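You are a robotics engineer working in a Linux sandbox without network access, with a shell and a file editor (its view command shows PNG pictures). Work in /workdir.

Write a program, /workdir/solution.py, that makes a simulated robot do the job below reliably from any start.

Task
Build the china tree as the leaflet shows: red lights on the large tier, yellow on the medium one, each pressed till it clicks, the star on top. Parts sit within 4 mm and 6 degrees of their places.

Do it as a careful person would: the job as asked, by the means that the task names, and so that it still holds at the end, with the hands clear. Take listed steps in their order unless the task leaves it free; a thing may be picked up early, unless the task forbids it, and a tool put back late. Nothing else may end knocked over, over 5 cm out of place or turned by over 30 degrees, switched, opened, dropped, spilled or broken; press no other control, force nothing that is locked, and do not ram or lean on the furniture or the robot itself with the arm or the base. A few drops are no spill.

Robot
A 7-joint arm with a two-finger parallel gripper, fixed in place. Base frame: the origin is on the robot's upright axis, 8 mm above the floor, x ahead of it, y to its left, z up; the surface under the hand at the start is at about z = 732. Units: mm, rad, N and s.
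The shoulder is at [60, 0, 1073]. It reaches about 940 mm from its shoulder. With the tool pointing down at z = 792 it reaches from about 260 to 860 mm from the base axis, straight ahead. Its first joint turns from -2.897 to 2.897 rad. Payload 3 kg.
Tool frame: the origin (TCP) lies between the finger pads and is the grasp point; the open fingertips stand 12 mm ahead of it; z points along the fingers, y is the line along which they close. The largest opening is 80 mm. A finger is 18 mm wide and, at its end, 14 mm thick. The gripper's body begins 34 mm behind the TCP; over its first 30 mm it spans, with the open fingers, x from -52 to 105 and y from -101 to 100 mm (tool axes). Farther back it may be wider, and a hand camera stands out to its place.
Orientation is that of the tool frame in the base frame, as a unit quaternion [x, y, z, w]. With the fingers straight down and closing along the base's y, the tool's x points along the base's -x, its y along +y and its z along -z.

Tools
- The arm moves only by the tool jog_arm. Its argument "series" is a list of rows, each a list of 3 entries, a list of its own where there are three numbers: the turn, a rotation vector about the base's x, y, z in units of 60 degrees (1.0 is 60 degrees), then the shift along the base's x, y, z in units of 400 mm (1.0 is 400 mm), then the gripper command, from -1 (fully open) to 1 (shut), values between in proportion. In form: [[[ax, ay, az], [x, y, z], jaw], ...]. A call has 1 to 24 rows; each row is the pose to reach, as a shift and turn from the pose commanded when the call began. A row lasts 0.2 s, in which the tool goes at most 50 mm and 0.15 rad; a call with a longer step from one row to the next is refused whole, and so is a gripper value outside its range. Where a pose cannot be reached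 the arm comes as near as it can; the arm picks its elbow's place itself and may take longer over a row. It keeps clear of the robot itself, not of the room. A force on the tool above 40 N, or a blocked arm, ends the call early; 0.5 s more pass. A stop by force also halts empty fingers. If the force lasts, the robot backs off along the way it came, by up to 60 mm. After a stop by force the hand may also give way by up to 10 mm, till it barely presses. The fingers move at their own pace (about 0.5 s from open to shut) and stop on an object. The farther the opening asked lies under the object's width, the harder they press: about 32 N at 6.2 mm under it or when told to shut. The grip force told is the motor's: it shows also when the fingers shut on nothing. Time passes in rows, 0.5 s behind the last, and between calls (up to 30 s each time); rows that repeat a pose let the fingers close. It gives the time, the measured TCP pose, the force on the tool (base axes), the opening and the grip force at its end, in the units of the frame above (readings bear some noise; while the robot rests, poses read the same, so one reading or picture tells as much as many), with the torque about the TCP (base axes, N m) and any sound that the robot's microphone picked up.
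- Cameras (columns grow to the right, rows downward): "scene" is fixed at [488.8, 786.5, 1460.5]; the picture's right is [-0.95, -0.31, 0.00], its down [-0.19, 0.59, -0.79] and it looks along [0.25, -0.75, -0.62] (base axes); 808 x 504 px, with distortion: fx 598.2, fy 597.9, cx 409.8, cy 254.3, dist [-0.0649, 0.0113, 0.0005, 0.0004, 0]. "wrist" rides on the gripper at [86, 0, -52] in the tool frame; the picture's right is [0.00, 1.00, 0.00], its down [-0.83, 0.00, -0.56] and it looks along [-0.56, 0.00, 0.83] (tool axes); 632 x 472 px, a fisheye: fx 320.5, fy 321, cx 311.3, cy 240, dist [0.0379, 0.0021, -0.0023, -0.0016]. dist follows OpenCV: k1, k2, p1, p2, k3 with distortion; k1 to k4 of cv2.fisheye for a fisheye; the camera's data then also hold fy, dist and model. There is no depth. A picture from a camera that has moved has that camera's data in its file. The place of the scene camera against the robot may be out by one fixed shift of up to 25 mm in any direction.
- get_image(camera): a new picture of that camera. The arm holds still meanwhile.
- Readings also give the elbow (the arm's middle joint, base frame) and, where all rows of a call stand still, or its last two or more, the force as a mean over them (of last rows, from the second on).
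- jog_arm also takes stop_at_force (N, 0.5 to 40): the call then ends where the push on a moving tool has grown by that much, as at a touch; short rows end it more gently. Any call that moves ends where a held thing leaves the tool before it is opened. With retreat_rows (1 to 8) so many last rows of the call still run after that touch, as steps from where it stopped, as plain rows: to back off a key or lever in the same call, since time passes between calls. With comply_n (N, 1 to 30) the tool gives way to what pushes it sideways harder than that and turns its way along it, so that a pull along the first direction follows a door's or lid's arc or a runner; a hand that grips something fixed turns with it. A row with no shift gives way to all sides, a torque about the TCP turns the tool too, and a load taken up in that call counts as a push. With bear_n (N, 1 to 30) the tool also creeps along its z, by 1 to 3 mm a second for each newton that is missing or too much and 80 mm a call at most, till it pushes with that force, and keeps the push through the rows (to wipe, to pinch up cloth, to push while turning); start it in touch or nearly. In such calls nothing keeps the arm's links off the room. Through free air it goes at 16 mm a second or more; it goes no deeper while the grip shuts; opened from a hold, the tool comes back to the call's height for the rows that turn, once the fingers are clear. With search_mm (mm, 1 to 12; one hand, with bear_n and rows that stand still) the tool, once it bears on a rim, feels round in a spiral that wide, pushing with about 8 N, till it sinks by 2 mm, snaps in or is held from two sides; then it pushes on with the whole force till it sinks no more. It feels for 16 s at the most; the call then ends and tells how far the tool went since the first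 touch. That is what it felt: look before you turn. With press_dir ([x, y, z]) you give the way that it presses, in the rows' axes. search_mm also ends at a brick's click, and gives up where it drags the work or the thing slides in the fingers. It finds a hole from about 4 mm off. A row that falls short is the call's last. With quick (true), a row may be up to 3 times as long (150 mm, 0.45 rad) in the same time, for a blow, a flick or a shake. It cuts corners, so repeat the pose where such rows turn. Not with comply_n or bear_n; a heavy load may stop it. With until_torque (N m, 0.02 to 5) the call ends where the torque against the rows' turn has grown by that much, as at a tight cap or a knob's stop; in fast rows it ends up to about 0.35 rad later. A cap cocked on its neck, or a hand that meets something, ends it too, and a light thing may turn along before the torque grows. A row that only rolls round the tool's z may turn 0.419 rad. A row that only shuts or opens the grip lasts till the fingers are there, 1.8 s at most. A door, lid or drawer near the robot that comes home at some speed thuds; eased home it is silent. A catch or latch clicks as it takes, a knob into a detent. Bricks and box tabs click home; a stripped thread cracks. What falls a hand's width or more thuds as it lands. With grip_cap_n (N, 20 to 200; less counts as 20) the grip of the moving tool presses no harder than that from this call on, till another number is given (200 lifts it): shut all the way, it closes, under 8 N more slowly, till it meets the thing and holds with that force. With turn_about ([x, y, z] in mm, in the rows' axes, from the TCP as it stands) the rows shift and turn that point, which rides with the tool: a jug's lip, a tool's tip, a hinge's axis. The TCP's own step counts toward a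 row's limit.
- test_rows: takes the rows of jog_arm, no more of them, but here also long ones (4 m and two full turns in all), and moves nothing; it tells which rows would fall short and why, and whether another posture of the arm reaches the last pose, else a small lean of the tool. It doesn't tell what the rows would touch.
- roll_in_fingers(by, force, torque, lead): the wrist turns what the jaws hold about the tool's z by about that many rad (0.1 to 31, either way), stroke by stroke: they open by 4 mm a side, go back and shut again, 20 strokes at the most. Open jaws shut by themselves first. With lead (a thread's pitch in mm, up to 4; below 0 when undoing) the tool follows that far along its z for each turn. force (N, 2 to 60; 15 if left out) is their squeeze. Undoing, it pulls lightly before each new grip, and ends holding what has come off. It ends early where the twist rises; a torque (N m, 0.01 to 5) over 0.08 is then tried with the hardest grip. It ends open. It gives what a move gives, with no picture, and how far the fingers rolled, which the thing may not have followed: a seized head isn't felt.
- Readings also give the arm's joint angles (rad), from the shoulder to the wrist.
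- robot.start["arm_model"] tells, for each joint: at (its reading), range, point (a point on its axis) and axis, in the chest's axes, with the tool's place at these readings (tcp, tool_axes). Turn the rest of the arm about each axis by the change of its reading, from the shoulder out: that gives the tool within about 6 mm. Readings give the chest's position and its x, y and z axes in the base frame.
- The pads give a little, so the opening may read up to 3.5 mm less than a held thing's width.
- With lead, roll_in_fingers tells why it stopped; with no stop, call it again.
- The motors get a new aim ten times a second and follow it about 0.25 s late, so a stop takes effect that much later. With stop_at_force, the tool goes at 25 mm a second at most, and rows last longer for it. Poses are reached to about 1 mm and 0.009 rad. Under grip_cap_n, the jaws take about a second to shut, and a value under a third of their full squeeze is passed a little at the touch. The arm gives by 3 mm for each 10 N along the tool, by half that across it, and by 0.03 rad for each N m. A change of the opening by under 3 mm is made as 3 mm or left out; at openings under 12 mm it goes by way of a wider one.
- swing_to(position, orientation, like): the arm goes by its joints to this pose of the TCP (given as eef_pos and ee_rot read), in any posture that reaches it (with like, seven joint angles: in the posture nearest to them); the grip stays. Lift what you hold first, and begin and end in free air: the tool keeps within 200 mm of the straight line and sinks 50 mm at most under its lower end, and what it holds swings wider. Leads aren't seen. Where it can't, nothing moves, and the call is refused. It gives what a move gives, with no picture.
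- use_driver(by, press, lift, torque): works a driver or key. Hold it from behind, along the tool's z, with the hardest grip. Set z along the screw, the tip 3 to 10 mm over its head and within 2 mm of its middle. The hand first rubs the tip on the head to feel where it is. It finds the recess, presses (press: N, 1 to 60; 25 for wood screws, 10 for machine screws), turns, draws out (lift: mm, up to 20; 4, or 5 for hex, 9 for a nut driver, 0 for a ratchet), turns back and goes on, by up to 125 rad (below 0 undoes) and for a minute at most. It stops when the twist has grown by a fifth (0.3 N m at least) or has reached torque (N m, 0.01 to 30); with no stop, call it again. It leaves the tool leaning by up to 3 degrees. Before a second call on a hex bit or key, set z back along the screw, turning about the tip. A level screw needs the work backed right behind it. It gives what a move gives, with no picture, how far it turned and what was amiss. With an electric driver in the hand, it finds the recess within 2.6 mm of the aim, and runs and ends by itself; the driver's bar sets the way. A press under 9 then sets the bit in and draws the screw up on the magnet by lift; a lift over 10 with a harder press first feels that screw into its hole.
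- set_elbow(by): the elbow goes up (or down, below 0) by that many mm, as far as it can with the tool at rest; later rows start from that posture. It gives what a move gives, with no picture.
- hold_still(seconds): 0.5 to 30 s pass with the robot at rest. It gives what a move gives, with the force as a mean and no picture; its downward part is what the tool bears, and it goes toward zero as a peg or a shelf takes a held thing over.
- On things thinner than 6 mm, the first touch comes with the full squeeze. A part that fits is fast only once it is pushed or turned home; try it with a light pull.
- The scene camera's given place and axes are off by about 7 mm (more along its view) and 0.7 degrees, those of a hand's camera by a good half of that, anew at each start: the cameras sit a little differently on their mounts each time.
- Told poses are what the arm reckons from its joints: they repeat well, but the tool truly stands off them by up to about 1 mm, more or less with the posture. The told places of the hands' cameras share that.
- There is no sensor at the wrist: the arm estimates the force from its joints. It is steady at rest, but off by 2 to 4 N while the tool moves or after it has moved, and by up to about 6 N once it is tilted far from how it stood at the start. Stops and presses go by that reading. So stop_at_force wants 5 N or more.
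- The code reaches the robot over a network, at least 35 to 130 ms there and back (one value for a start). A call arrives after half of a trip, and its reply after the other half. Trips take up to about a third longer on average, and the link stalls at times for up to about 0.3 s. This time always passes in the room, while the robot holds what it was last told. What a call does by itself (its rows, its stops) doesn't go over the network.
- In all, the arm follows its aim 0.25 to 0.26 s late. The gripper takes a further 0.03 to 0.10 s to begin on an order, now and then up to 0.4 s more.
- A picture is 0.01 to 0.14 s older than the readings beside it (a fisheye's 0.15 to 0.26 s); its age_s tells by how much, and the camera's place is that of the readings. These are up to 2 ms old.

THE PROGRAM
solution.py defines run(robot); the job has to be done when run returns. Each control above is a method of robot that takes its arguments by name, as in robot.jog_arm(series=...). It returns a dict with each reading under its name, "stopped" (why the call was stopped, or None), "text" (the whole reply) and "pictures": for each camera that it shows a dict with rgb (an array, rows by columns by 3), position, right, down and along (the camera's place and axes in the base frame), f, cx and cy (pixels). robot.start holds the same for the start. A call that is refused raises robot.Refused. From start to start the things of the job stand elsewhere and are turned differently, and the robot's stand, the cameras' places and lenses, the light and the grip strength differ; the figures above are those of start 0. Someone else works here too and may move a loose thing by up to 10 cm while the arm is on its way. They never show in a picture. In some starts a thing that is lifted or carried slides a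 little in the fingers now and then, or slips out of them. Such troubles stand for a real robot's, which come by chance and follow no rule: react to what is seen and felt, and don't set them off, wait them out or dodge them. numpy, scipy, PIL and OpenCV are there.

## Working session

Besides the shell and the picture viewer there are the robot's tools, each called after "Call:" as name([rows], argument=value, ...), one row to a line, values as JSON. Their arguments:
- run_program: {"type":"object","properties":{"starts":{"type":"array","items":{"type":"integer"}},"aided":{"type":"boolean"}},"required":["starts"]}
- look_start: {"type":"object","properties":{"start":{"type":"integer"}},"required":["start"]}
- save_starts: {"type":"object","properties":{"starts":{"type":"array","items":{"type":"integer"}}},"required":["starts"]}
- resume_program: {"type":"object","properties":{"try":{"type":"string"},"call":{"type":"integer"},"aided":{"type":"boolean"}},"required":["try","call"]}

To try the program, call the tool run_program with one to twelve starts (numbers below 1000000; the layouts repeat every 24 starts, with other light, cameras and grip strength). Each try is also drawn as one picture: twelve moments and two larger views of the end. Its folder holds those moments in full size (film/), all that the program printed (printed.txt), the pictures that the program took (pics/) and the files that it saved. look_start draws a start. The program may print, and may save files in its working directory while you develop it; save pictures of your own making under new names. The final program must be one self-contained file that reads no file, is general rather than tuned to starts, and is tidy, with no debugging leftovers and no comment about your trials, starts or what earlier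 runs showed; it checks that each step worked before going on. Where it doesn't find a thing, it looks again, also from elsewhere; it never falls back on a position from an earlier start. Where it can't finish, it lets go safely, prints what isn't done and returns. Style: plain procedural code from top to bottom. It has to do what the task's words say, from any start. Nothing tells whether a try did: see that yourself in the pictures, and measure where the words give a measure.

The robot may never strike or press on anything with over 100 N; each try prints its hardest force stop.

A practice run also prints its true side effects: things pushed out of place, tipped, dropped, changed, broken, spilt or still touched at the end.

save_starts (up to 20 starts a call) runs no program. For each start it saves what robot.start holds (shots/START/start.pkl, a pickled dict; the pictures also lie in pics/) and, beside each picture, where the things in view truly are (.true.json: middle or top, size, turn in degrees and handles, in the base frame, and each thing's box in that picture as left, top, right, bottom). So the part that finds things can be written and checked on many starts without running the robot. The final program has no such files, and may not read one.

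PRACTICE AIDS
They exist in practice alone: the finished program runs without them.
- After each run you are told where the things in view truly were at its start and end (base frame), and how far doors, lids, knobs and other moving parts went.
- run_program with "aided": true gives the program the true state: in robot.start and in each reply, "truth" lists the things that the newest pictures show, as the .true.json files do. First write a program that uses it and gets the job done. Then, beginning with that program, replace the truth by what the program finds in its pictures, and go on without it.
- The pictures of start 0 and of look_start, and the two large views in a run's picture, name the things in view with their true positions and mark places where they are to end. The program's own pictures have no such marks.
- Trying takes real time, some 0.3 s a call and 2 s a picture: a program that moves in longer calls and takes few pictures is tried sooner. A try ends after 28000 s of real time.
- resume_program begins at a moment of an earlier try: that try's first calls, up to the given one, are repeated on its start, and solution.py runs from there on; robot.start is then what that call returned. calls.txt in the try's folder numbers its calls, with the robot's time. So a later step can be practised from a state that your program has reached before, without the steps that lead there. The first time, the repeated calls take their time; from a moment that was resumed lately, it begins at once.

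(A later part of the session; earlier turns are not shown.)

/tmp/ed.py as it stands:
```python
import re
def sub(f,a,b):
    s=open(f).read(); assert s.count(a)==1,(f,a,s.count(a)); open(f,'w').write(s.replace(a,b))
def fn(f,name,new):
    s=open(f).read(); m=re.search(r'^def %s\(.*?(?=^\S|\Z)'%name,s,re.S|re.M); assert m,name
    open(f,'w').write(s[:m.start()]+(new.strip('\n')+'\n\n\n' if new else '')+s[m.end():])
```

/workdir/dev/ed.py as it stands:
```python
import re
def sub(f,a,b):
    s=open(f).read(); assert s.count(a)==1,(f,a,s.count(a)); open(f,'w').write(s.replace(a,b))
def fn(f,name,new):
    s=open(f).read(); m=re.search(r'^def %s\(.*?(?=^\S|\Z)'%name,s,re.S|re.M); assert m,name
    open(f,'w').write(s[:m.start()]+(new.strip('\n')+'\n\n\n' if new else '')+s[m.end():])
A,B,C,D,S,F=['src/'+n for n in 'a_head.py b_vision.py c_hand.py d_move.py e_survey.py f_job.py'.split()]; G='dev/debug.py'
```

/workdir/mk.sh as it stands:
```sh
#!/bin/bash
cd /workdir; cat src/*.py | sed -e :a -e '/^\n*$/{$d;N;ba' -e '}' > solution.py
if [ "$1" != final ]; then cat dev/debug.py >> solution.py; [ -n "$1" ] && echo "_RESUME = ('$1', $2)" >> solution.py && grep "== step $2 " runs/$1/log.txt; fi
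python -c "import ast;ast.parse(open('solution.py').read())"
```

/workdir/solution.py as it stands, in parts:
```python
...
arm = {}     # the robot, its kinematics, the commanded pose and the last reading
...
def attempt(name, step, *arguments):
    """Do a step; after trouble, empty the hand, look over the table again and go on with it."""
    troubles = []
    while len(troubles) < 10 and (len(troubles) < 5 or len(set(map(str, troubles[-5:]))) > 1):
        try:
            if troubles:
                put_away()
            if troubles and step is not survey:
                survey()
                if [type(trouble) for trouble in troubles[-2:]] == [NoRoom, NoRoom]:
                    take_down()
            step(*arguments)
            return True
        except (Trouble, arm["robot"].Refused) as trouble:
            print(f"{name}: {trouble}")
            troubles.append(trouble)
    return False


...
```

```bash
cd /workdir && ./chk 057 5; ./mk.sh; cp -r src /tmp/src_057
```

```text
== 057_start70 snaps 8 presses 8 seats 3
 334 ~~ moved jog_arm red tr [608.0, 209.0, 812.0] [ 0. 1. -7.] 0.0 1 tcp [628.8, 197.6, 838.8] 39.3
== 057_start73 snaps 8 presses 8 seats 4
 472 ~~ moved jog_arm yellow [516.0, 226.0, 771.0] [ 0. 0. 111.] 0.0 10 tcp [535.6, 164.7, 912.2] 39.4
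 476 ~~ moved jog_arm yellow [259.0, 728.0, 901.0] [ -1. 0. -15.] 1.0 10 tcp [318.6, 703.8, 916.5] 39.4
 477 ~~ moved jog_arm yellow [258.0, 728.0, 886.0] [ 0. 0. -23.] 0.0 10 tcp [318.7, 704.1, 893.0] 39.4
== 057_start80 snaps 8 presses 8 seats 6
 234 ~~ in hand swing_to large [ 3.4 -1.5 0.9] -172.0 32 53.8
 234 ~~ moved swing_to red tr [501.0, 586.0, 917.0] [-79. 145. 12.] -140.0 32 tcp [491.1, 664.8, 950.3] 53.8
 234 ~~ moved swing_to red tr [394.0, 653.0, 917.0] [149. 95. 43.] 226.0 32 tcp [491.1, 664.8, 950.3] 53.8
 234 ~~ moved swing_to red tr [461.0, 759.0, 923.0] [ 111. -121. -17.] -132.0 32 tcp [491.1, 664.8, 950.3] 53.8
 234 ~~ moved swing_to red tr [568.0, 692.0, 922.0] [-116. -71. -47.] -139.0 32 tcp [491.1, 664.8, 950.3] 53.8
```

Call:
run_program(starts=[74,75,76,77,78,79,81,65,66,67,69,104], aided=true)

```text
start 74: the program ran to its end; ended at 1104 s after 718 calls; force stops 0; side effects: none; picture: runs/058_start74/film.png
truly, at the start (base frame, mm): china tree plinth middle [244.0, 488.0, 785.0], turned 122.0 degrees; large tree tier middle [150.0, 767.0, 780.0], turned -132.0 degrees; medium tree tier middle [625.0, 656.0, 778.0], turned 137.0 degrees; small tree tier middle [762.0, 350.0, 783.0], turned -72.0 degrees; tree star middle [557.0, 295.0, 782.0], turned -48.0 degrees; red tree light middle [263.0, 284.0, 747.0], turned -73.0 degrees; red tree light middle [313.0, 314.0, 747.0], turned 28.0 degrees; red tree light middle [605.0, 506.0, 747.0], turned 117.0 degrees; red tree light middle [402.0, 538.0, 747.0], turned -47.0 degrees; yellow tree light middle [457.0, 551.0, 747.0], turned 55.0 degrees; yellow tree light middle [614.0, 374.0, 747.0], turned -31.0 degrees; yellow tree light middle [397.0, 328.0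, 747.0], turned 89.0 degrees; yellow tree light middle [467.0, 279.0, 747.0], turned -66.0 degrees; drilled teak block middle [503.0, 357.0, 751.0], turned -48.0 degrees
truly, at the end (base frame, mm): large tree tier middle [243.0, 486.0, 814.0], turned -110.0 degrees; medium tree tier middle [243.0, 486.0, 870.0], turned -20.0 degrees; small tree tier middle [245.0, 486.0, 929.0], turned -20.0 degrees; tree star middle [245.0, 486.0, 992.0], turned -20.0 degrees; red tree light middle [206.0, 567.0, 808.0], turned 68.0 degrees; red tree light middle [162.0, 449.0, 808.0], turned 174.0 degrees; red tree light middle [324.0, 524.0, 808.0], turned -21.0 degrees; red tree light middle [280.0, 406.0, 808.0], turned 9.0 degrees; yellow tree light middle [185.0, 508.0, 866.0], turned 75.0 degrees; yellow tree light middle [265.0, 545.0, 866.0], turned 84.0 degrees; yellow tree light middle [222.0, 428.0, 866.0], turned -37.0 degrees; yellow tree light middle [302.0, 465.0, 866.0], turned -63.0 degrees; drilled teak block middle [503.0, 357.0, 751.0], turned -48.0 degrees
the large tier with the red lights: the large part does not go into its seat
The tree is built.

start 75: the program ran to its end; ended at 878 s after 608 calls; force stops 0; side effects: none; picture: runs/058_start75/film.png
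truly, at the start (base frame, mm): china tree plinth middle [291.0, 582.0, 781.0], turned 155.0 degrees; large tree tier middle [117.0, 803.0, 776.0], turned -54.0 degrees; medium tree tier middle [545.0, 549.0, 774.0], turned -35.0 degrees; small tree tier middle [619.0, 408.0, 779.0], turned -40.0 degrees; tree star middle [520.0, 348.0, 777.0], turned -40.0 degrees; red tree light middle [371.0, 686.0, 743.0], turned 154.0 degrees; red tree light middle [731.0, 378.0, 743.0], turned -117.0 degrees; red tree light middle [345.0, 272.0, 743.0], turned 84.0 degrees; red tree light middle [728.0, 460.0, 743.0], turned -119.0 degrees; yellow tree light middle [382.0, 338.0, 743.0], turned 48.0 degrees; yellow tree light middle [460.0, 728.0, 743.0], turned -66.0 degrees; yellow tree light middle [405.0, 757.0, 743.0], turned -156.0 degrees; yellow tree light middle [706.0, 326.0, 743.0], turned 60.0 degrees; drilled teak block middle [457.0, 400.0, 747.0], turned -40.0 degrees
truly, at the end (base frame, mm): china tree plinth middle [291.0, 582.0, 781.0], turned 155.0 degrees; large tree tier middle [291.0, 581.0, 810.0], turned -21.0 degrees; medium tree tier middle [291.0, 581.0, 866.0], turned -21.0 degrees; small tree tier middle [291.0, 582.0, 925.0], turned -21.0 degrees; tree star middle [291.0, 582.0, 988.0], turned -21.0 degrees; red tree light middle [372.0, 618.0, 804.0], turned 107.0 degrees; red tree light middle [210.0, 545.0, 804.0], turned 120.0 degrees; red tree light middle [255.0, 663.0, 804.0], turned 68.0 degrees; red tree light middle [327.0, 500.0, 804.0], turned -83.0 degrees; yellow tree light middle [349.0, 559.0, 862.0], turned -65.0 degrees; yellow tree light middle [269.0, 523.0, 862.0], turned -127.0 degrees; yellow tree light middle [233.0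, 604.0, 862.0], turned 165.0 degrees; yellow tree light middle [313.0, 639.0, 862.0], turned 113.0 degrees
The tree is built.

start 76: the program ran to its end; ended at 828 s after 581 calls; force stops 0; side effects: none; picture: runs/058_start76/film.png
truly, at the start (base frame, mm): china tree plinth middle [705.0, 135.0, 785.0], turned 174.0 degrees; large tree tier middle [680.0, 462.0, 780.0], turned 50.0 degrees; medium tree tier middle [707.0, -98.0, 778.0], turned 84.0 degrees; small tree tier middle [713.0, -255.0, 783.0], turned -95.0 degrees; tree star middle [554.0, -169.0, 782.0], turned -94.0 degrees; red tree light middle [419.0, -137.0, 747.0], turned 170.0 degrees; red tree light middle [541.0, 180.0, 747.0], turned -87.0 degrees; red tree light middle [573.0, -272.0, 747.0], turned 85.0 degrees; red tree light middle [626.0, -277.0, 747.0], turned -60.0 degrees; yellow tree light middle [799.0, 18.0, 747.0], turned 41.0 degrees; yellow tree light middle [485.0, -266.0, 747.0], turned -123.0 degrees; yellow tree light middle [368.0, 20.0, 747.0], turned 0.0 degrees; yellow tree light middle [574.0, 147.0, 747.0], turned -83.0 degrees; drilled teak block middle [560.0, -87.0, 751.0], turned -94.0 degrees
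truly, at the end (base frame, mm): large tree tier middle [705.0, 134.0, 814.0], turned 102.0 degrees; medium tree tier middle [706.0, 135.0, 870.0], turned 102.0 degrees; small tree tier middle [706.0, 134.0, 929.0], turned -78.0 degrees; tree star middle [706.0, 133.0, 992.0], turned -79.0 degrees; red tree light middle [656.0, 60.0, 808.0], turned -50.0 degrees; red tree light middle [780.0, 86.0, 809.0], turned -78.0 degrees; red tree light middle [630.0, 183.0, 808.0], turned 161.0 degrees; red tree light middle [754.0, 209.0, 808.0], turned 28.0 degrees; yellow tree light middle [693.0, 195.0, 866.0], turned 108.0 degrees; yellow tree light middle [718.0, 74.0, 866.0], turned -92.0 degrees; yellow tree light middle [766.0, 147.0, 866.0], turned 12.0 degrees; yellow tree light middle [645.0, 122.0, 866.0], turned 176.0 degrees; china tree leaflet middle [980.0, 297.0, 874.0], turned -97.0 degrees
The tree is built.

start 77: the program ran to its end; ended at 872 s after 597 calls; force stops 0; side effects: none; picture: runs/058_start77/film.png
truly, at the start (base frame, mm): china tree plinth middle [460.0, 524.0, 784.0], turned -52.0 degrees; large tree tier middle [213.0, 644.0, 779.0], turned -121.0 degrees; medium tree tier middle [655.0, 419.0, 777.0], turned -48.0 degrees; small tree tier middle [786.0, 325.0, 782.0], turned 33.0 degrees; tree star middle [572.0, 239.0, 781.0], turned -52.0 degrees; red tree light middle [404.0, 384.0, 746.0], turned 2.0 degrees; red tree light middle [593.0, 321.0, 746.0], turned -61.0 degrees; red tree light middle [620.0, 199.0, 746.0], turned 20.0 degrees; red tree light middle [303.0, 362.0, 746.0], turned -42.0 degrees; yellow tree light middle [617.0, 641.0, 746.0], turned -131.0 degrees; yellow tree light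 middle [406.0, 667.0, 746.0], turned 117.0 degrees; yellow tree light middle [280.0, 430.0, 746.0], turned -101.0 degrees; yellow tree light middle [356.0, 438.0, 746.0], turned 26.0 degrees; drilled teak block middle [521.0, 303.0, 750.0], turned -52.0 degrees
truly, at the end (base frame, mm): china tree plinth middle [460.0, 524.0, 784.0], turned -52.0 degrees; large tree tier middle [459.0, 524.0, 813.0], turned -127.0 degrees; medium tree tier middle [459.0, 524.0, 869.0], turned -37.0 degrees; small tree tier middle [460.0, 523.0, 928.0], turned 53.0 degrees; tree star middle [461.0, 523.0, 991.0], turned -37.0 degrees; red tree light middle [447.0, 612.0, 807.0], turned 31.0 degrees; red tree light middle [472.0, 436.0, 807.0], turned -97.0 degrees; red tree light middle [548.0, 536.0, 807.0], turned -37.0 degrees; red tree light middle [371.0, 512.0, 807.0], turned 157.0 degrees; yellow tree light middle [410.0, 561.0, 865.0], turned 66.0 degrees; yellow tree light middle [497.0, 573.0, 865.0], turned 8.0 degrees; yellow tree light middle [509.0, 486.0, 865.0], turned -83.0 degrees; yellow tree light middle [422.0, 474.0, 865.0], turned -53.0 degrees
The tree is built.

start 78: the program ran to its end; ended at 802 s after 559 calls; force stops 2, the hardest at 40 N; side effects: none; picture: runs/058_start78/film.png
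truly, at the start (base frame, mm): china tree plinth middle [697.0, 268.0, 786.0], turned -85.0 degrees; large tree tier middle [634.0, 538.0, 781.0], turned 114.0 degrees; medium tree tier middle [788.0, 3.0, 779.0], turned 179.0 degrees; small tree tier middle [576.0, -219.0, 784.0], turned -11.0 degrees; tree star middle [566.0, -66.0, 782.0], turned -90.0 degrees; red tree light middle [521.0, 155.0, 748.0], turned 16.0 degrees; red tree light middle [554.0, 265.0, 748.0], turned 114.0 degrees; red tree light middle [551.0, 219.0, 748.0], turned 172.0 degrees; red tree light middle [702.0, -150.0, 748.0], turned 37.0 degrees; yellow tree light middle [396.0, 96.0, 748.0], turned -27.0 degrees; yellow tree light middle [748.0, -126.0, 748.0], turned -79.0 degrees; yellow tree light middle [792.0, 128.0, 748.0], turned -42.0 degrees; yellow tree light middle [711.0, -177.0, 748.0], turned -82.0 degrees; drilled teak block middle [567.0, 16.0, 752.0], turned -90.0 degrees
truly, at the end (base frame, mm): large tree tier middle [697.0, 267.0, 815.0], turned 113.0 degrees; medium tree tier middle [697.0, 267.0, 871.0], turned -157.0 degrees; small tree tier middle [697.0, 267.0, 930.0], turned 22.0 degrees; tree star middle [697.0, 267.0, 992.0], turned -67.0 degrees; red tree light middle [731.0, 350.0, 809.0], turned 112.0 degrees; red tree light middle [615.0, 302.0, 809.0], turned 127.0 degrees; red tree light middle [663.0, 185.0, 809.0], turned -84.0 degrees; red tree light middle [779.0, 233.0, 809.0], turned -97.0 degrees; yellow tree light middle [640.0, 244.0, 867.0], turned -132.0 degrees; yellow tree light middle [721.0, 210.0, 867.0], turned -24.0 degrees; yellow tree light middle [673.0, 325.0, 867.0], turned 119.0 degrees; yellow tree light middle [755.0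, 291.0, 867.0], turned 39.0 degrees; china tree leaflet middle [928.0, 444.0, 875.0], turned -100.0 degrees
The tree is built.

start 79: the program ran to its end; ended at 822 s after 557 calls; force stops 1, the hardest at 40 N; side effects: none; picture: runs/058_start79/film.png
truly, at the start (base frame, mm): china tree plinth middle [607.0, 207.0, 782.0], turned -85.0 degrees; large tree tier middle [614.0, 443.0, 777.0], turned -79.0 degrees; medium tree tier middle [838.0, 125.0, 775.0], turned -114.0 degrees; small tree tier middle [799.0, -102.0, 780.0], turned 130.0 degrees; tree star middle [579.0, -96.0, 778.0], turned -86.0 degrees; red tree light middle [423.0, 35.0, 744.0], turned 76.0 degrees; red tree light middle [407.0, -38.0, 744.0], turned 11.0 degrees; red tree light middle [707.0, -205.0, 744.0], turned -57.0 degrees; red tree light middle [433.0, -96.0, 744.0], turned 101.0 degrees; yellow tree light middle [488.0, -50.0, 744.0], turned 39.0 degrees; yellow tree light middle [499.0, 164.0, 744.0], turned 108.0 degrees; yellow tree light middle [489.0, 15.0, 744.0], turned 69.0 degrees; yellow tree light middle [703.0, 55.0, 744.0], turned -73.0 degrees; drilled teak block middle [573.0, -14.0, 748.0], turned -86.0 degrees
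truly, at the end (base frame, mm): large tree tier middle [606.0, 206.0, 811.0], turned -159.0 degrees; medium tree tier middle [607.0, 207.0, 867.0], turned -69.0 degrees; small tree tier middle [607.0, 206.0, 926.0], turned 156.0 degrees; tree star middle [607.0, 205.0, 989.0], turned -70.0 degrees; red tree light middle [687.0, 170.0, 805.0], turned -70.0 degrees; red tree light middle [525.0, 243.0, 805.0], turned -176.0 degrees; red tree light middle [570.0, 125.0, 805.0], turned -52.0 degrees; red tree light middle [643.0, 288.0, 805.0], turned 36.0 degrees; yellow tree light middle [629.0, 148.0, 863.0], turned -113.0 degrees; yellow tree light middle [549.0, 185.0, 863.0], turned -85.0 degrees; yellow tree light middle [665.0, 229.0, 864.0], turned 64.0 degrees; yellow tree light middle [585.0, 265.0, 863.0], turned 73.0 degrees
The tree is built.

start 81: the program ran to its end; ended at 843 s after 591 calls; force stops 1, the hardest at 40 N; side effects: none; picture: runs/058_start81/film.png
truly, at the start (base frame, mm): china tree plinth middle [415.0, 604.0, 785.0], turned -48.0 degrees; large tree tier middle [200.0, 764.0, 780.0], turned -43.0 degrees; medium tree tier middle [633.0, 448.0, 778.0], turned -45.0 degrees; small tree tier middle [388.0, 248.0, 783.0], turned -76.0 degrees; tree star middle [564.0, 256.0, 782.0], turned -50.0 degrees; red tree light middle [748.0, 269.0, 747.0], turned 92.0 degrees; red tree light middle [618.0, 271.0, 747.0], turned 47.0 degrees; red tree light middle [687.0, 321.0, 747.0], turned 137.0 degrees; red tree light middle [369.0, 469.0, 747.0], turned 89.0 degrees; yellow tree light middle [515.0, 144.0, 747.0], turned 52.0 degrees; yellow tree light middle [581.0, 622.0, 747.0], turned 165.0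 degrees; yellow tree light middle [661.0, 202.0, 747.0], turned -112.0 degrees; yellow tree light middle [409.0, 414.0, 747.0], turned 61.0 degrees
truly, at the end (base frame, mm): china tree plinth middle [415.0, 604.0, 785.0], turned -48.0 degrees; large tree tier middle [415.0, 604.0, 814.0], turned -31.0 degrees; medium tree tier middle [414.0, 605.0, 870.0], turned -31.0 degrees; small tree tier middle [413.0, 605.0, 929.0], turned -75.0 degrees; tree star middle [413.0, 605.0, 992.0], turned -31.0 degrees; red tree light middle [328.0, 583.0, 808.0], turned 118.0 degrees; red tree light middle [436.0, 518.0, 808.0], turned 28.0 degrees; red tree light middle [501.0, 626.0, 808.0], turned -31.0 degrees; red tree light middle [393.0, 691.0, 808.0], turned 59.0 degrees; yellow tree light middle [467.0, 574.0, 866.0], turned 15.0 degrees; yellow tree light middle [361.0, 637.0, 866.0], turned 163.0 degrees; yellow tree light middle [382.0, 552.0, 866.0], turned -92.0 degrees; yellow tree light middle [446.0, 659.0, 867.0], turned 103.0 degrees; china tree leaflet middle [559.0, 904.0, 874.0], turned -49.0 degrees
The tree is built.

start 65: the program ran to its end; ended at 802 s after 544 calls; force stops 1, the hardest at 40 N; side effects: none; picture: runs/058_start65/film.png
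truly, at the start (base frame, mm): china tree plinth middle [608.0, 326.0, 777.0], turned -95.0 degrees; large tree tier middle [573.0, 577.0, 772.0], turned -160.0 degrees; medium tree tier middle [783.0, 59.0, 770.0], turned 43.0 degrees; small tree tier middle [610.0, -168.0, 775.0], turned 1.0 degrees; tree star middle [601.0, -7.0, 774.0], turned -87.0 degrees; red tree light middle [813.0, -92.0, 739.0], turned 106.0 degrees; red tree light middle [491.0, 313.0, 739.0], turned 110.0 degrees; red tree light middle [406.0, 151.0, 739.0], turned -49.0 degrees; red tree light middle [518.0, 18.0, 739.0], turned 110.0 degrees; yellow tree light middle [410.0, 19.0, 739.0], turned 141.0 degrees; yellow tree light middle [775.0, 323.0, 739.0], turned 135.0 degrees; yellow tree light middle [389.0, 311.0, 739.0], turned 106.0 degrees; yellow tree light middle [469.0, 17.0, 739.0], turned -6.0 degrees; drilled teak block middle [597.0, 75.0, 743.0], turned -87.0 degrees
truly, at the end (base frame, mm): china tree plinth middle [608.0, 326.0, 777.0], turned -95.0 degrees; large tree tier middle [608.0, 326.0, 806.0], turned -149.0 degrees; medium tree tier middle [609.0, 326.0, 862.0], turned 31.0 degrees; small tree tier middle [608.0, 326.0, 921.0], turned 31.0 degrees; tree star middle [608.0, 326.0, 984.0], turned -59.0 degrees; red tree light middle [695.0, 304.0, 800.0], turned -57.0 degrees; red tree light middle [631.0, 412.0, 800.0], turned 30.0 degrees; red tree light middle [522.0, 348.0, 800.0], turned 128.0 degrees; red tree light middle [586.0, 239.0, 800.0], turned -29.0 degrees; yellow tree light middle [662.0, 358.0, 858.0], turned 31.0 degrees; yellow tree light middle [577.0, 380.0, 858.0], turned 128.0 degrees; yellow tree light middle [556.0, 295.0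, 858.0], turned -121.0 degrees; yellow tree light middle [641.0, 273.0, 858.0], turned -13.0 degrees
The tree is built.

start 66: the program ran to its end; ended at 868 s after 619 calls; force stops 0; side effects: none; picture: runs/058_start66/film.png
truly, at the start (base frame, mm): china tree plinth middle [437.0, 232.0, 790.0], turned 16.0 degrees; large tree tier middle [513.0, 529.0, 785.0], turned 77.0 degrees; medium tree tier middle [741.0, 61.0, 783.0], turned 148.0 degrees; small tree tier middle [673.0, -180.0, 788.0], turned -96.0 degrees; tree star middle [542.0, -110.0, 787.0], turned -86.0 degrees; red tree light middle [493.0, -124.0, 753.0], turned 76.0 degrees; red tree light middle [595.0, 174.0, 753.0], turned 122.0 degrees; red tree light middle [472.0, 20.0, 752.0], turned -109.0 degrees; red tree light middle [335.0, 81.0, 753.0], turned 45.0 degrees; yellow tree light middle [620.0, 324.0, 753.0], turned 145.0 degrees; yellow tree light middle [413.0, -12.0, 753.0], turned 158.0 degrees; yellow tree light middle [400.0, 100.0, 753.0], turned 82.0 degrees; yellow tree light middle [591.0, 4.0, 753.0], turned -113.0 degrees; drilled teak block middle [537.0, -28.0, 756.0], turned -86.0 degrees
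truly, at the end (base frame, mm): china tree plinth middle [437.0, 232.0, 790.0], turned 16.0 degrees; large tree tier middle [438.0, 232.0, 819.0], turned 123.0 degrees; medium tree tier middle [438.0, 233.0, 875.0], turned -147.0 degrees; small tree tier middle [439.0, 232.0, 934.0], turned -57.0 degrees; tree star middle [439.0, 232.0, 997.0], turned -57.0 degrees; red tree light middle [525.0, 214.0, 814.0], turned 33.0 degrees; red tree light middle [351.0, 250.0, 814.0], turned 126.0 degrees; red tree light middle [456.0, 319.0, 814.0], turned 56.0 degrees; red tree light middle [420.0, 145.0, 814.0], turned -119.0 degrees; yellow tree light middle [387.0, 199.0, 872.0], turned 144.0 degrees; yellow tree light middle [472.0, 181.0, 872.0], turned -100.0 degrees; yellow tree light middle [404.0, 285.0, 872.0], turned 114.0 degrees; yellow tree light middle [490.0, 267.0, 872.0], turned 34.0 degrees
the medium tier with the yellow lights: the medium part slipped out of the fingers
The tree is built.

start 67: the program ran to its end; ended at 1024 s after 673 calls; force stops 0; side effects: none; picture: runs/058_start67/film.png
truly, at the start (base frame, mm): china tree plinth middle [724.0, 182.0, 784.0], turned -99.0 degrees; large tree tier middle [642.0, 442.0, 779.0], turned 28.0 degrees; medium tree tier middle [818.0, -18.0, 777.0], turned 68.0 degrees; small tree tier middle [817.0, -255.0, 782.0], turned -128.0 degrees; tree star middle [570.0, -183.0, 780.0], turned -86.0 degrees; red tree light middle [468.0, 287.0, 746.0], turned -102.0 degrees; red tree light middle [657.0, 19.0, 746.0], turned 28.0 degrees; red tree light middle [422.0, 121.0, 746.0], turned 78.0 degrees; red tree light middle [613.0, -245.0, 746.0], turned 136.0 degrees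; yellow tree light middle [615.0, 74.0, 746.0], turned 93.0 degrees; yellow tree light middle [500.0, 84.0, 746.0], turned -17.0 degrees; yellow tree light middle [603.0, 166.0, 746.0], turned 45.0 degrees; yellow tree light middle [481.0, -143.0, 746.0], turned -39.0 degrees; drilled teak block middle [565.0, -101.0, 750.0], turned -86.0 degrees
truly, at the end (base frame, mm): china tree plinth middle [735.0, 240.0, 784.0], turned -98.0 degrees; large tree tier middle [735.0, 241.0, 813.0], turned 19.0 degrees; medium tree tier middle [735.0, 241.0, 869.0], turned 19.0 degrees; small tree tier middle [736.0, 240.0, 928.0], turned -70.0 degrees; tree star middle [736.0, 240.0, 991.0], turned -71.0 degrees; red tree light middle [696.0, 160.0, 807.0], turned -85.0 degrees; red tree light middle [773.0, 321.0, 807.0], turned 44.0 degrees; red tree light middle [654.0, 279.0, 807.0], turned -50.0 degrees; red tree light middle [815.0, 202.0, 807.0], turned -72.0 degrees; yellow tree light middle [715.0, 299.0, 865.0], turned -169.0 degrees; yellow tree light middle [676.0, 220.0, 865.0], turned -114.0 degrees; yellow tree light middle [794.0, 261.0, 865.0], turned 33.0 degrees; yellow tree light middle [756.0, 182.0, 865.0], turned -116.0 degrees; china tree leaflet middle [930.0, 419.0, 873.0], turned -85.0 degrees
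the large tier with the red lights: a red light does not go into its socket
the large tier with the red lights: the red part slipped out of the fingers
The tree is built.

start 69: the program ran to its end; ended at 800 s after 551 calls; force stops 0; side effects: none; picture: runs/058_start69/film.png
truly, at the start (base frame, mm): china tree plinth middle [363.0, 597.0, 774.0], turned -38.0 degrees; large tree tier middle [181.0, 786.0, 769.0], turned 21.0 degrees; medium tree tier middle [566.0, 544.0, 767.0], turned -39.0 degrees; small tree tier middle [775.0, 510.0, 772.0], turned 157.0 degrees; tree star middle [557.0, 333.0, 771.0], turned -44.0 degrees; red tree light middle [713.0, 278.0, 737.0], turned 111.0 degrees; red tree light middle [313.0, 320.0, 737.0], turned -162.0 degrees; red tree light middle [403.0, 719.0, 737.0], turned -75.0 degrees; red tree light middle [318.0, 461.0, 737.0], turned -30.0 degrees; yellow tree light middle [433.0, 220.0, 737.0], turned 116.0 degrees; yellow tree light middle [271.0, 414.0, 737.0], turned 16.0 degrees; yellow tree light middle [443.0, 308.0, 737.0], turned -160.0 degrees; yellow tree light middle [219.0, 520.0, 737.0], turned -168.0 degrees; drilled teak block middle [498.0, 390.0, 740.0], turned -44.0 degrees
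truly, at the end (base frame, mm): china tree plinth middle [363.0, 597.0, 774.0], turned -38.0 degrees; large tree tier middle [364.0, 597.0, 803.0], turned -27.0 degrees; medium tree tier middle [364.0, 597.0, 859.0], turned -27.0 degrees; small tree tier middle [365.0, 597.0, 918.0], turned -163.0 degrees; tree star middle [365.0, 597.0, 981.0], turned -27.0 degrees; red tree light middle [337.0, 682.0, 798.0], turned 70.0 degrees; red tree light middle [279.0, 570.0, 798.0], turned -111.0 degrees; red tree light middle [449.0, 625.0, 797.0], turned -65.0 degrees; red tree light middle [391.0, 513.0, 797.0], turned -26.0 degrees; yellow tree light middle [309.0, 626.0, 855.0], turned 115.0 degrees; yellow tree light middle [419.0, 569.0, 855.0], turned -71.0 degrees; yellow tree light middle [393.0, 653.0, 856.0], turned 17.0 degrees; yellow tree light middle [335.0, 542.0, 856.0], turned -134.0 degrees
The tree is built.

start 104: the program ran to its end; ended at 879 s after 589 calls; force stops 2, the hardest at 40 N; side effects: none; picture: runs/058_start104/film.png
truly, at the start (base frame, mm): china tree plinth middle [482.0, 673.0, 785.0], turned 37.0 degrees; large tree tier middle [179.0, 794.0, 780.0], turned 143.0 degrees; medium tree tier middle [625.0, 558.0, 778.0], turned -38.0 degrees; small tree tier middle [777.0, 473.0, 783.0], turned 129.0 degrees; tree star middle [615.0, 374.0, 782.0], turned -38.0 degrees; red tree light middle [330.0, 632.0, 747.0], turned 106.0 degrees; red tree light middle [300.0, 471.0, 747.0], turned 174.0 degrees; red tree light middle [237.0, 557.0, 747.0], turned 25.0 degrees; red tree light middle [353.0, 548.0, 747.0], turned 144.0 degrees; yellow tree light middle [385.0, 491.0, 747.0], turned 19.0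 degrees; yellow tree light middle [425.0, 242.0, 747.0], turned -61.0 degrees; yellow tree light middle [529.0, 317.0, 747.0], turned 137.0 degrees; yellow tree light middle [354.0, 400.0, 747.0], turned -100.0 degrees
truly, at the end (base frame, mm): china tree plinth middle [461.0, 638.0, 785.0], turned 37.0 degrees; large tree tier middle [461.0, 638.0, 814.0], turned 148.0 degrees; medium tree tier middle [462.0, 638.0, 870.0], turned -32.0 degrees; small tree tier middle [462.0, 637.0, 929.0], turned 148.0 degrees; tree star middle [462.0, 637.0, 992.0], turned -32.0 degrees; red tree light middle [442.0, 725.0, 808.0], turned 60.0 degrees; red tree light middle [548.0, 657.0, 808.0], turned 42.0 degrees; red tree light middle [481.0, 551.0, 808.0], turned -122.0 degrees; red tree light middle [374.0, 618.0, 808.0], turned 148.0 degrees; yellow tree light middle [428.0, 586.0, 867.0], turned -48.0 degrees; yellow tree light middle [409.0, 672.0, 866.0], turned 64.0 degrees; yellow tree light middle [514.0, 605.0, 866.0], turned -75.0 degrees; yellow tree light middle [495.0, 691.0, 867.0], turned 14.0 degrees
The tree is built.
```

```bash
cd /workdir && ./chk 058 3 | grep -v "snaps 8 presses 8 seats 3" | cut -c1-140; ./lg 057_start80 228 300 'red tr' | cut -c1-150; ./lg 058_start74 0 999 'red tr' | grep -B14 -A26 "does not go into its seat" | cut -c1-150 | head -60
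```

```text
== 058_start104 snaps 8 presses 8 seats 4
 282 ~~ moved jog_arm red tr [481.0, 552.0, 814.0] [ 0. -1. -7.] 0.0 0 tcp [475.3, 574.8, 842.4] 39.5
== 058_start66 snaps 8 presses 8 seats 4
 485 ~~ in hand jog_arm medium [ 0.6 3.7 72.6] 148.0 0 0.0
 486 !! travel -79.6 Trouble('the medium part slipped out of the fingers')
== 058_start67 snaps 8 presses 8 seats 4
 73 !! start_in_socket red@[420. 112.8 746.3]/76.0/90.0 large@[423.9 436.6 740.1]/50.2/0.0 Trouble('a red light does not go into i
 80 ~~ moved jog_arm red tr [599.0, -339.0, 746.0] [-2. 0. 0.] -32.0 90 tcp [603.5, -336.0, 758.5] 22.8
 109 ~~ in hand jog_arm red tr [-62. -1.2 47.6] -53.0 91 0.0
 84 ~~ in hand swing_to red tr [-2.1 1. 2.9] -117.0 3 10.5
== 058_start74 snaps 8 presses 8 seats 4
 213 ~~ in hand jog_arm large [0.2 0.2 5.1] -114.0 0 52.8
 304 !! peck [243.6 487.6 847.9] 53.00 Trouble('the large part does not go into its seat')
 404 ~~ moved jog_arm red tr [281.0, 405.0, 814.0] [ 1. 0. -7.] 0.0 2 tcp [271.3, 426.2, 841.1] 39.3
 46 ~~ in hand jog_arm large [-1. 0.6 3.9] -120.0 0 53.7
 229 measure large@[481.3 672.7 772.7]/-77.3/0.3 -> 0.17 q0.90 true[ 0.6 -0.9 0.3] y-32.0 t0
 231 feel_down 847.63 0 -> 0.47 
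 232 grasp large@[481.3 672.7 772.7]/-77.3/0.3 [481.7 673.1 847.6] 73 53 -> True 
 234 ~~ in hand swing_to large [ 3.4 -1.5 0.9] -172.0 32 53.8
 239 fit large@[476.8 679.8 847.7]/14.5/0.2 q0.55 true[ 3.3 -4.9 -2.7] y59.0 t7 
 242 feel_down 844.77 12 9 2.00 -> 8.73 
 247 feel_down 844.77 12 9 2.00 -> 7.63 
 251 feel_down 844.77 12 9 2.00 -> 8.73 
 255 feel_down 844.77 12 9 2.00 -> 9.03 
 259 feel_down 844.77 12 9 2.00 -> 9.53 
 264 feel_down 844.77 12 9 2.00 -> 5.93 
 269 feel_down 844.77 12 9 2.00 -> 7.63 
 273 feel_down 844.77 12 9 2.00 -> 9.53 
 278 feel_down 844.77 12 9 2.00 -> 7.93 
 283 feel_down 844.77 12 9 2.00 -> 5.63 
 288 feel_down 844.77 12 9 2.00 -> 7.03 
 294 feel_down 844.77 12 9 2.00 -> 4.83 
 300 feel_down 844.77 12 9 2.00 -> 8.63 
 241 feel_down 847.86 12 9 2.00 -> 4.24 
 246 feel_down 847.86 12 9 2.00 -> 4.14 
 251 feel_down 847.86 12 9 2.00 -> 4.54 
 256 feel_down 847.86 12 9 2.00 -> 4.64 
 261 feel_down 847.86 12 9 2.00 -> 4.74 
 266 feel_down 847.86 12 9 2.00 -> 4.24 
 270 feel_down 847.86 12 9 2.00 -> 13.94 
 275 feel_down 847.86 12 9 2.00 -> 3.94 
 279 feel_down 847.86 12 9 2.00 -> 13.44 
 284 feel_down 847.86 12 9 2.00 -> 4.64 
 289 feel_down 847.86 12 9 2.00 -> 3.74 
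 294 feel_down 847.86 12 9 2.00 -> 4.84 
 298 feel_down 847.86 12 9 2.00 -> 13.94 
 303 feel_down 847.86 12 9 2.00 -> 4.44 
 304 !! peck [243.6 487.6 847.9] 53.00 Trouble('the large part does not go into its seat')
 308 feel_down 814.12 6 9 8 -> 3.28 
 310 survey 
 329 find_fallen large@[124. 644.6 744.7]/39.5/0.4 <6> -> True 
 329 inspect large@[122.3 643.7 741.2]/36.5/0.0
 332 measure large@[123.8 644.4 740.1]/36.5/0.2 -> 1.69 q0.92 true[0.1 0.5 0.9] y-98.0 t0
 332 find_loose_lights <6> -> [] 
 332 clear_round_plinth 
 332 place_plinth 
 335 measure plinth@[243. 485.6 741.2]/0.0/0.0 -> 1.87 q1.00 true[1. 0.4 0.3] y121.0 t0
 335 is_seated large -> False 
 335 seat_tier large@[123.8 644.4 740.1]/36.5/0.2
 338 measure plinth@[243.2 485.6 741.2]/0.0/0.0 -> 0.16 q1.00 true[0.8 0.4 0.3] y121.0 t0
 341 measure large@[123.6 644.2 740.3]/36.5/0.1 -> 0.35 q0.93 true[0.3 0.8 0.7] y-98.0 t0
 343 feel_down 813.33 0 -> -0.63 
 344 grasp large@[123.6 644.2 740.3]/36.5/0.1 [123.8 644.4 813.3] 73 53 -> True 
 349 fit large@[243.1 486.2 844. ]/27.4/0.1 q0.99 true[-0.1 -0.1 1. ] y-107.0 t0 
 352 feel_down 850.51 12 9 2.00 -> -1.01 
 352 peck [243. 485.7 850.5] 53.00 -> None 
 357 measure large@[243.2 485.9 774.4]/24.5/0.2 -> 0.13 q0.91 true[0.6 0. 0.6] y-110.0 t0
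 357 is_seated large -> True 
 357 press_home red@[324.6 522.8 798. ]/-12.0/0.1 large@[243.2 485.9 774.4]/24.5/0.2
 360 measure large@[243.4 486.3 774.4]/24.5/0.0 -> 0.47 q0.87 true[ 0.6 -0.3 0.6] y-110.0 t0
 361 tip_offset red@[324.7 523.1 798.5]/-12.0/0.3 -> [-0.5 -1.5 0. ] 
 363 feel_down 845.51 4 -> 0.79 
 364 * None [300.5, 512.0, 845.9] [1.2, 0.7, 17.0] 39.3 lar814/0 red813/0
 365 * snap [302.6, 513.3, 841.4] [-0.4, 0.0, 18.7] 39.6 lar814/1 red808/1
```

```bash
cd /workdir && cat > /tmp/e.py <<'E'
exec(open('dev/ed.py').read())
sub(F,'''        except (Trouble, arm["robot"].Refused) as trouble:''','''        except (Trouble, arm["robot"].Refused, ValueError) as trouble:''')
E
python /tmp/e.py; ./mk.sh final; wc -l solution.py; awk 'length>120' solution.py; grep -n -i -e truth -e pickle -e 'open(' -e debug -e 'start [0-9]' -e 'print(' solution.py; python -m pyflakes solution.py 2>&1 | head; python - <<'E'
import ast,re
s=open('/workdir/solution.py').read(); t=ast.parse(s)
names=[n.name for n in t.body if isinstance(n,(ast.FunctionDef,ast.ClassDef))]+[x.id for n in t.body if isinstance(n,ast.Assign) for x in n.targets]
print([n for n in names if len(re.findall(r'\b%s\b'%n,s))<2])
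E
sed -n 148,232p src/b_vision.py; sed -n 299,344p src/b_vision.py
```

```text
1817 solution.py
1791:            print(f"{name}: {trouble}")
1817:    print("Not done: " + ", ".join(step[0] for step in steps) if steps else "The tree is built.")
python3.13: No module named pyflakes
['run']
def find_shape(kind, pictures, centre, reach):
    """Roughly find the plinth, a tier or the block, with its foot at the centre's height,
    by its colour, its size and the bare table round it."""
    colour, height = {"plinth": ("white", 9), "block": ("teak", 16)}.get(kind, ("green", RIM_HEIGHT))
    grid = level_grid(centre + height * UP, reach + 130, 4)
    inside = mean_seen(looks_like(pictures, colour, grid), 0, 0.4)
    around = np.nan_to_num(np.fmax.reduce(looks_like(pictures, "wood", grid)), nan=0.5)
    offsets = level_grid(0, 140, 4)
    best_score, best = 0.4, None
    for yaw in np.arange(0, 180, 4) * DEG if kind == "block" else [0.0]:
        if kind == "block":
            beyond = (abs(offsets @ turn_z(yaw)) - BLOCK_SIZE / 2)[..., :2].max(-1)
        else:
            beyond = np.linalg.norm(offsets, axis=-1) - RIM_RADIUS.get(kind, 74)
        score = mean_under(inside, (beyond < 0) & (beyond > -30)) - mean_under(inside, (beyond > 2) & (beyond < 16))
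        if centre[2] < world["table"] + 20:
            score *= ramp(mean_under(around, (beyond > 12) & (beyond < 26)), 0.1, 0.5)
        if score.max() > best_score:
            position = grid.reshape(-1, 3)[score.argmax()] - height * UP
            best_score, best = score.max(), new_part(kind, position, turn_z(yaw))
    return best


def hole_contrast(pictures, centres):
    """How much darker than their edge these spots are."""
    middle = looks_like(pictures, "shade", centres[..., None, :] + 1.3 * level(circle(3)))
    edge = looks_like(pictures, "shade", centres[..., None, :] + 5.5 * level(circle(6)))
    return mean_seen(np.clip(middle.mean(-1) - edge.mean(-1), -0.2, 0.6), (0, -1))


def align(part, pictures):
    """Settle a roughly found part: a tier by its lobes and sockets, the block by its holes."""
    kind = part["kind"]
    if kind == "plinth":
        return part
    shifts = level_grid(part["pos"], 12, 2).reshape(-1, 1, 1, 3)
    if kind == "block":
        axes = turn_z(yaw_of(part) + np.add(*combinations([0, 180], np.arange(-6, 7, 2))) * DEG)
        score = hole_contrast(pictures, shifts + BLOCK_HOLES @ axes.transpose(0, 2, 1))
    else:
        axes = turn_z(np.arange(0, 45, 5) * DEG)
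        inner, outer = (looks_like(pictures, "dark", shifts + rim(kind, 64, outward) @ axes.transpose(0, 2, 1))
                        for outward in (-2.5, 2.5))
        score = mean_seen(np.clip(inner - outer, -0.6, 0.6), (0, -1))
    i, j = np.unravel_index(score.argmax(), score.shape)
    return dict(part, pos=shifts[i, 0, 0], axes=axes[j])


def face_sockets(tier, pictures):
    """Turn a tier's frame by whole lobes, so that it fits the sockets and the lights in them."""
    if tier["kind"] not in SOCKET_RADIUS:
        return tier
    filled = [light["socket"] for light in lights_on(tier)]

    def score(choice):
        holes = on_part(choice, sockets(tier["kind"]))
        lit = mean_seen(looks_like(pictures, COLOUR[tier["kind"]], holes[:, None] + np.outer([9, 13, 17], UP)), (0, -1))
        return np.where(np.isin(range(4), filled), lit, hole_contrast(pictures, holes)).sum()

    return max((dict(tier, axes=tier["axes"] @ turn_z(angle)) for angle in circle(8)), key=lambda t: round(score(t), 3))


def stands_in(colour, pictures, hole):
    """Whether a light of this colour, or the star, stands in the hole."""
    heights = [20, 28, 36] if colour == "star" else [4, 10, 16]
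    return mean_seen(looks_like(pictures, colour, hole + np.outer(heights, UP))) > 0.7


def tip_offset(light, picture):
    """How far the tip of a light that is started in a socket stands to one side."""
    heights, radii = LIGHT_SHAPE[LIGHT_SHAPE[:, 0] >= 0].T[..., None, None]
    body = ((radii + 0.6) * level(circle(16)) + (heights + 4.4) * UP).reshape(-1, 3)
    foot, middle = project(picture, light["pos"] + np.outer([0, 17], UP))
    pixels = middle - 60 + np.mgrid[:240, :240].T / 2
    upper_half = (sample(picture[light["kind"]], pixels) - 0.5) * ((pixels - middle) @ (middle - foot) > 0)

    def cover(offset):
        outside = np.ones(upper_half.shape, np.uint8)
        leaning = light["pos"] + body + np.outer(body[:, 2] / body[:, 2].max(), offset)
        blank_out(outside, 2 * (project(picture, leaning) - pixels[0, 0]) + 0.5)
        return upper_half[outside == 0].sum()

    return max(level_grid(0, 8, 0.5).reshape(-1, 3), key=cover)


def marks(kind):
    """Points of a tier or the star, from its middle, and the way that those on the border of its colour face."""
    if kind == "star":
        corners = box_points([0], [-3, 3], [12, STAR_RADIUS - 7, STAR_RADIUS - 2]) @ star_turns()
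        points = np.concatenate([*corners, box_points([-1.5, 1.5], [-1.5, 1.5], [-40, -34, -26])])
        return points, np.zeros_like(points)
    width, height = NECK[kind]
    points = [rim(kind, 48), rim(kind, 16, 7.5) - 8.5 * UP, (width / 2 - 2) * level(circle(12)) + height * UP]
    facing = [level(circle(48)) + 1.5 * UP, level(circle(16)) - 5 * UP, np.zeros((12, 3))]
    return np.concatenate(points) - MIDDLE * UP, np.concatenate(facing)


def fit_fallen(kind, pictures, spot):
    """Improve many guesses at a fallen part's pose by chance steps; give the best and its misfit in pixels."""
    pictures = [single_out(kind, picture) for picture in pictures]
    masks = [picture["sought"] > 0.5 for picture in pictures]
    depths = [ndimage.distance_transform_edt(mask).clip(0, 2) - ndimage.distance_transform_edt(~mask) for mask in masks]
    points, facing = marks(kind)

    def misfit(middles, axes):
        placed = middles[:, None] + points @ axes.transpose(0, 2, 1)
        total = ramp(placed[..., 2].min(1) - world["table"], 0, -40)
        for depth, picture in zip(depths, pictures):
            seen = sample(depth, project(picture, placed).clip(0, np.subtract(depth.shape[::-1], 1)))
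            hidden = np.sum((picture["position"] - placed) * (facing @ axes.transpose(0, 2, 1)), -1) < 0
            error = np.where(hidden, 2, np.where(facing.any(1), abs(seen), 2 - seen))
            total += 3 * np.log1p(error / 3).mean(1) / len(pictures)
        if kind in NECK:
            neck = placed[:, -1]
            total += ramp(distance_to_all(neck, [world[kind]]), 0, -10)
            total += ramp(axes[:, 2, 2], -0.7, -0.8) - 0.5 * np.nan_to_num(looks_like(pictures, "sought", neck)).mean(0)
        return total

    chance, count = np.random.default_rng(0), 600
    middles, axes = np.tile(spot, (count, 1)), Rotation.from_quat(chance.normal(size=(count, 4))).as_matrix()
    misfits = misfit(middles, axes)
    for step in np.geomspace(1, 0.015, 600):
        shifted = middles + chance.normal(0, 6 * step, (count, 3))
        turned = turn(chance.normal(0, step / 4, (count, 3))) @ axes
        tried = misfit(shifted, turned)
        better = tried < misfits
        middles[better], axes[better], misfits[better] = shifted[better], turned[better], tried[better]
    i = misfits.argmin()
    return new_part(kind, middles[i] - MIDDLE * axes[i, :, 2], axes[i], "fallen"), misfits[i]
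```

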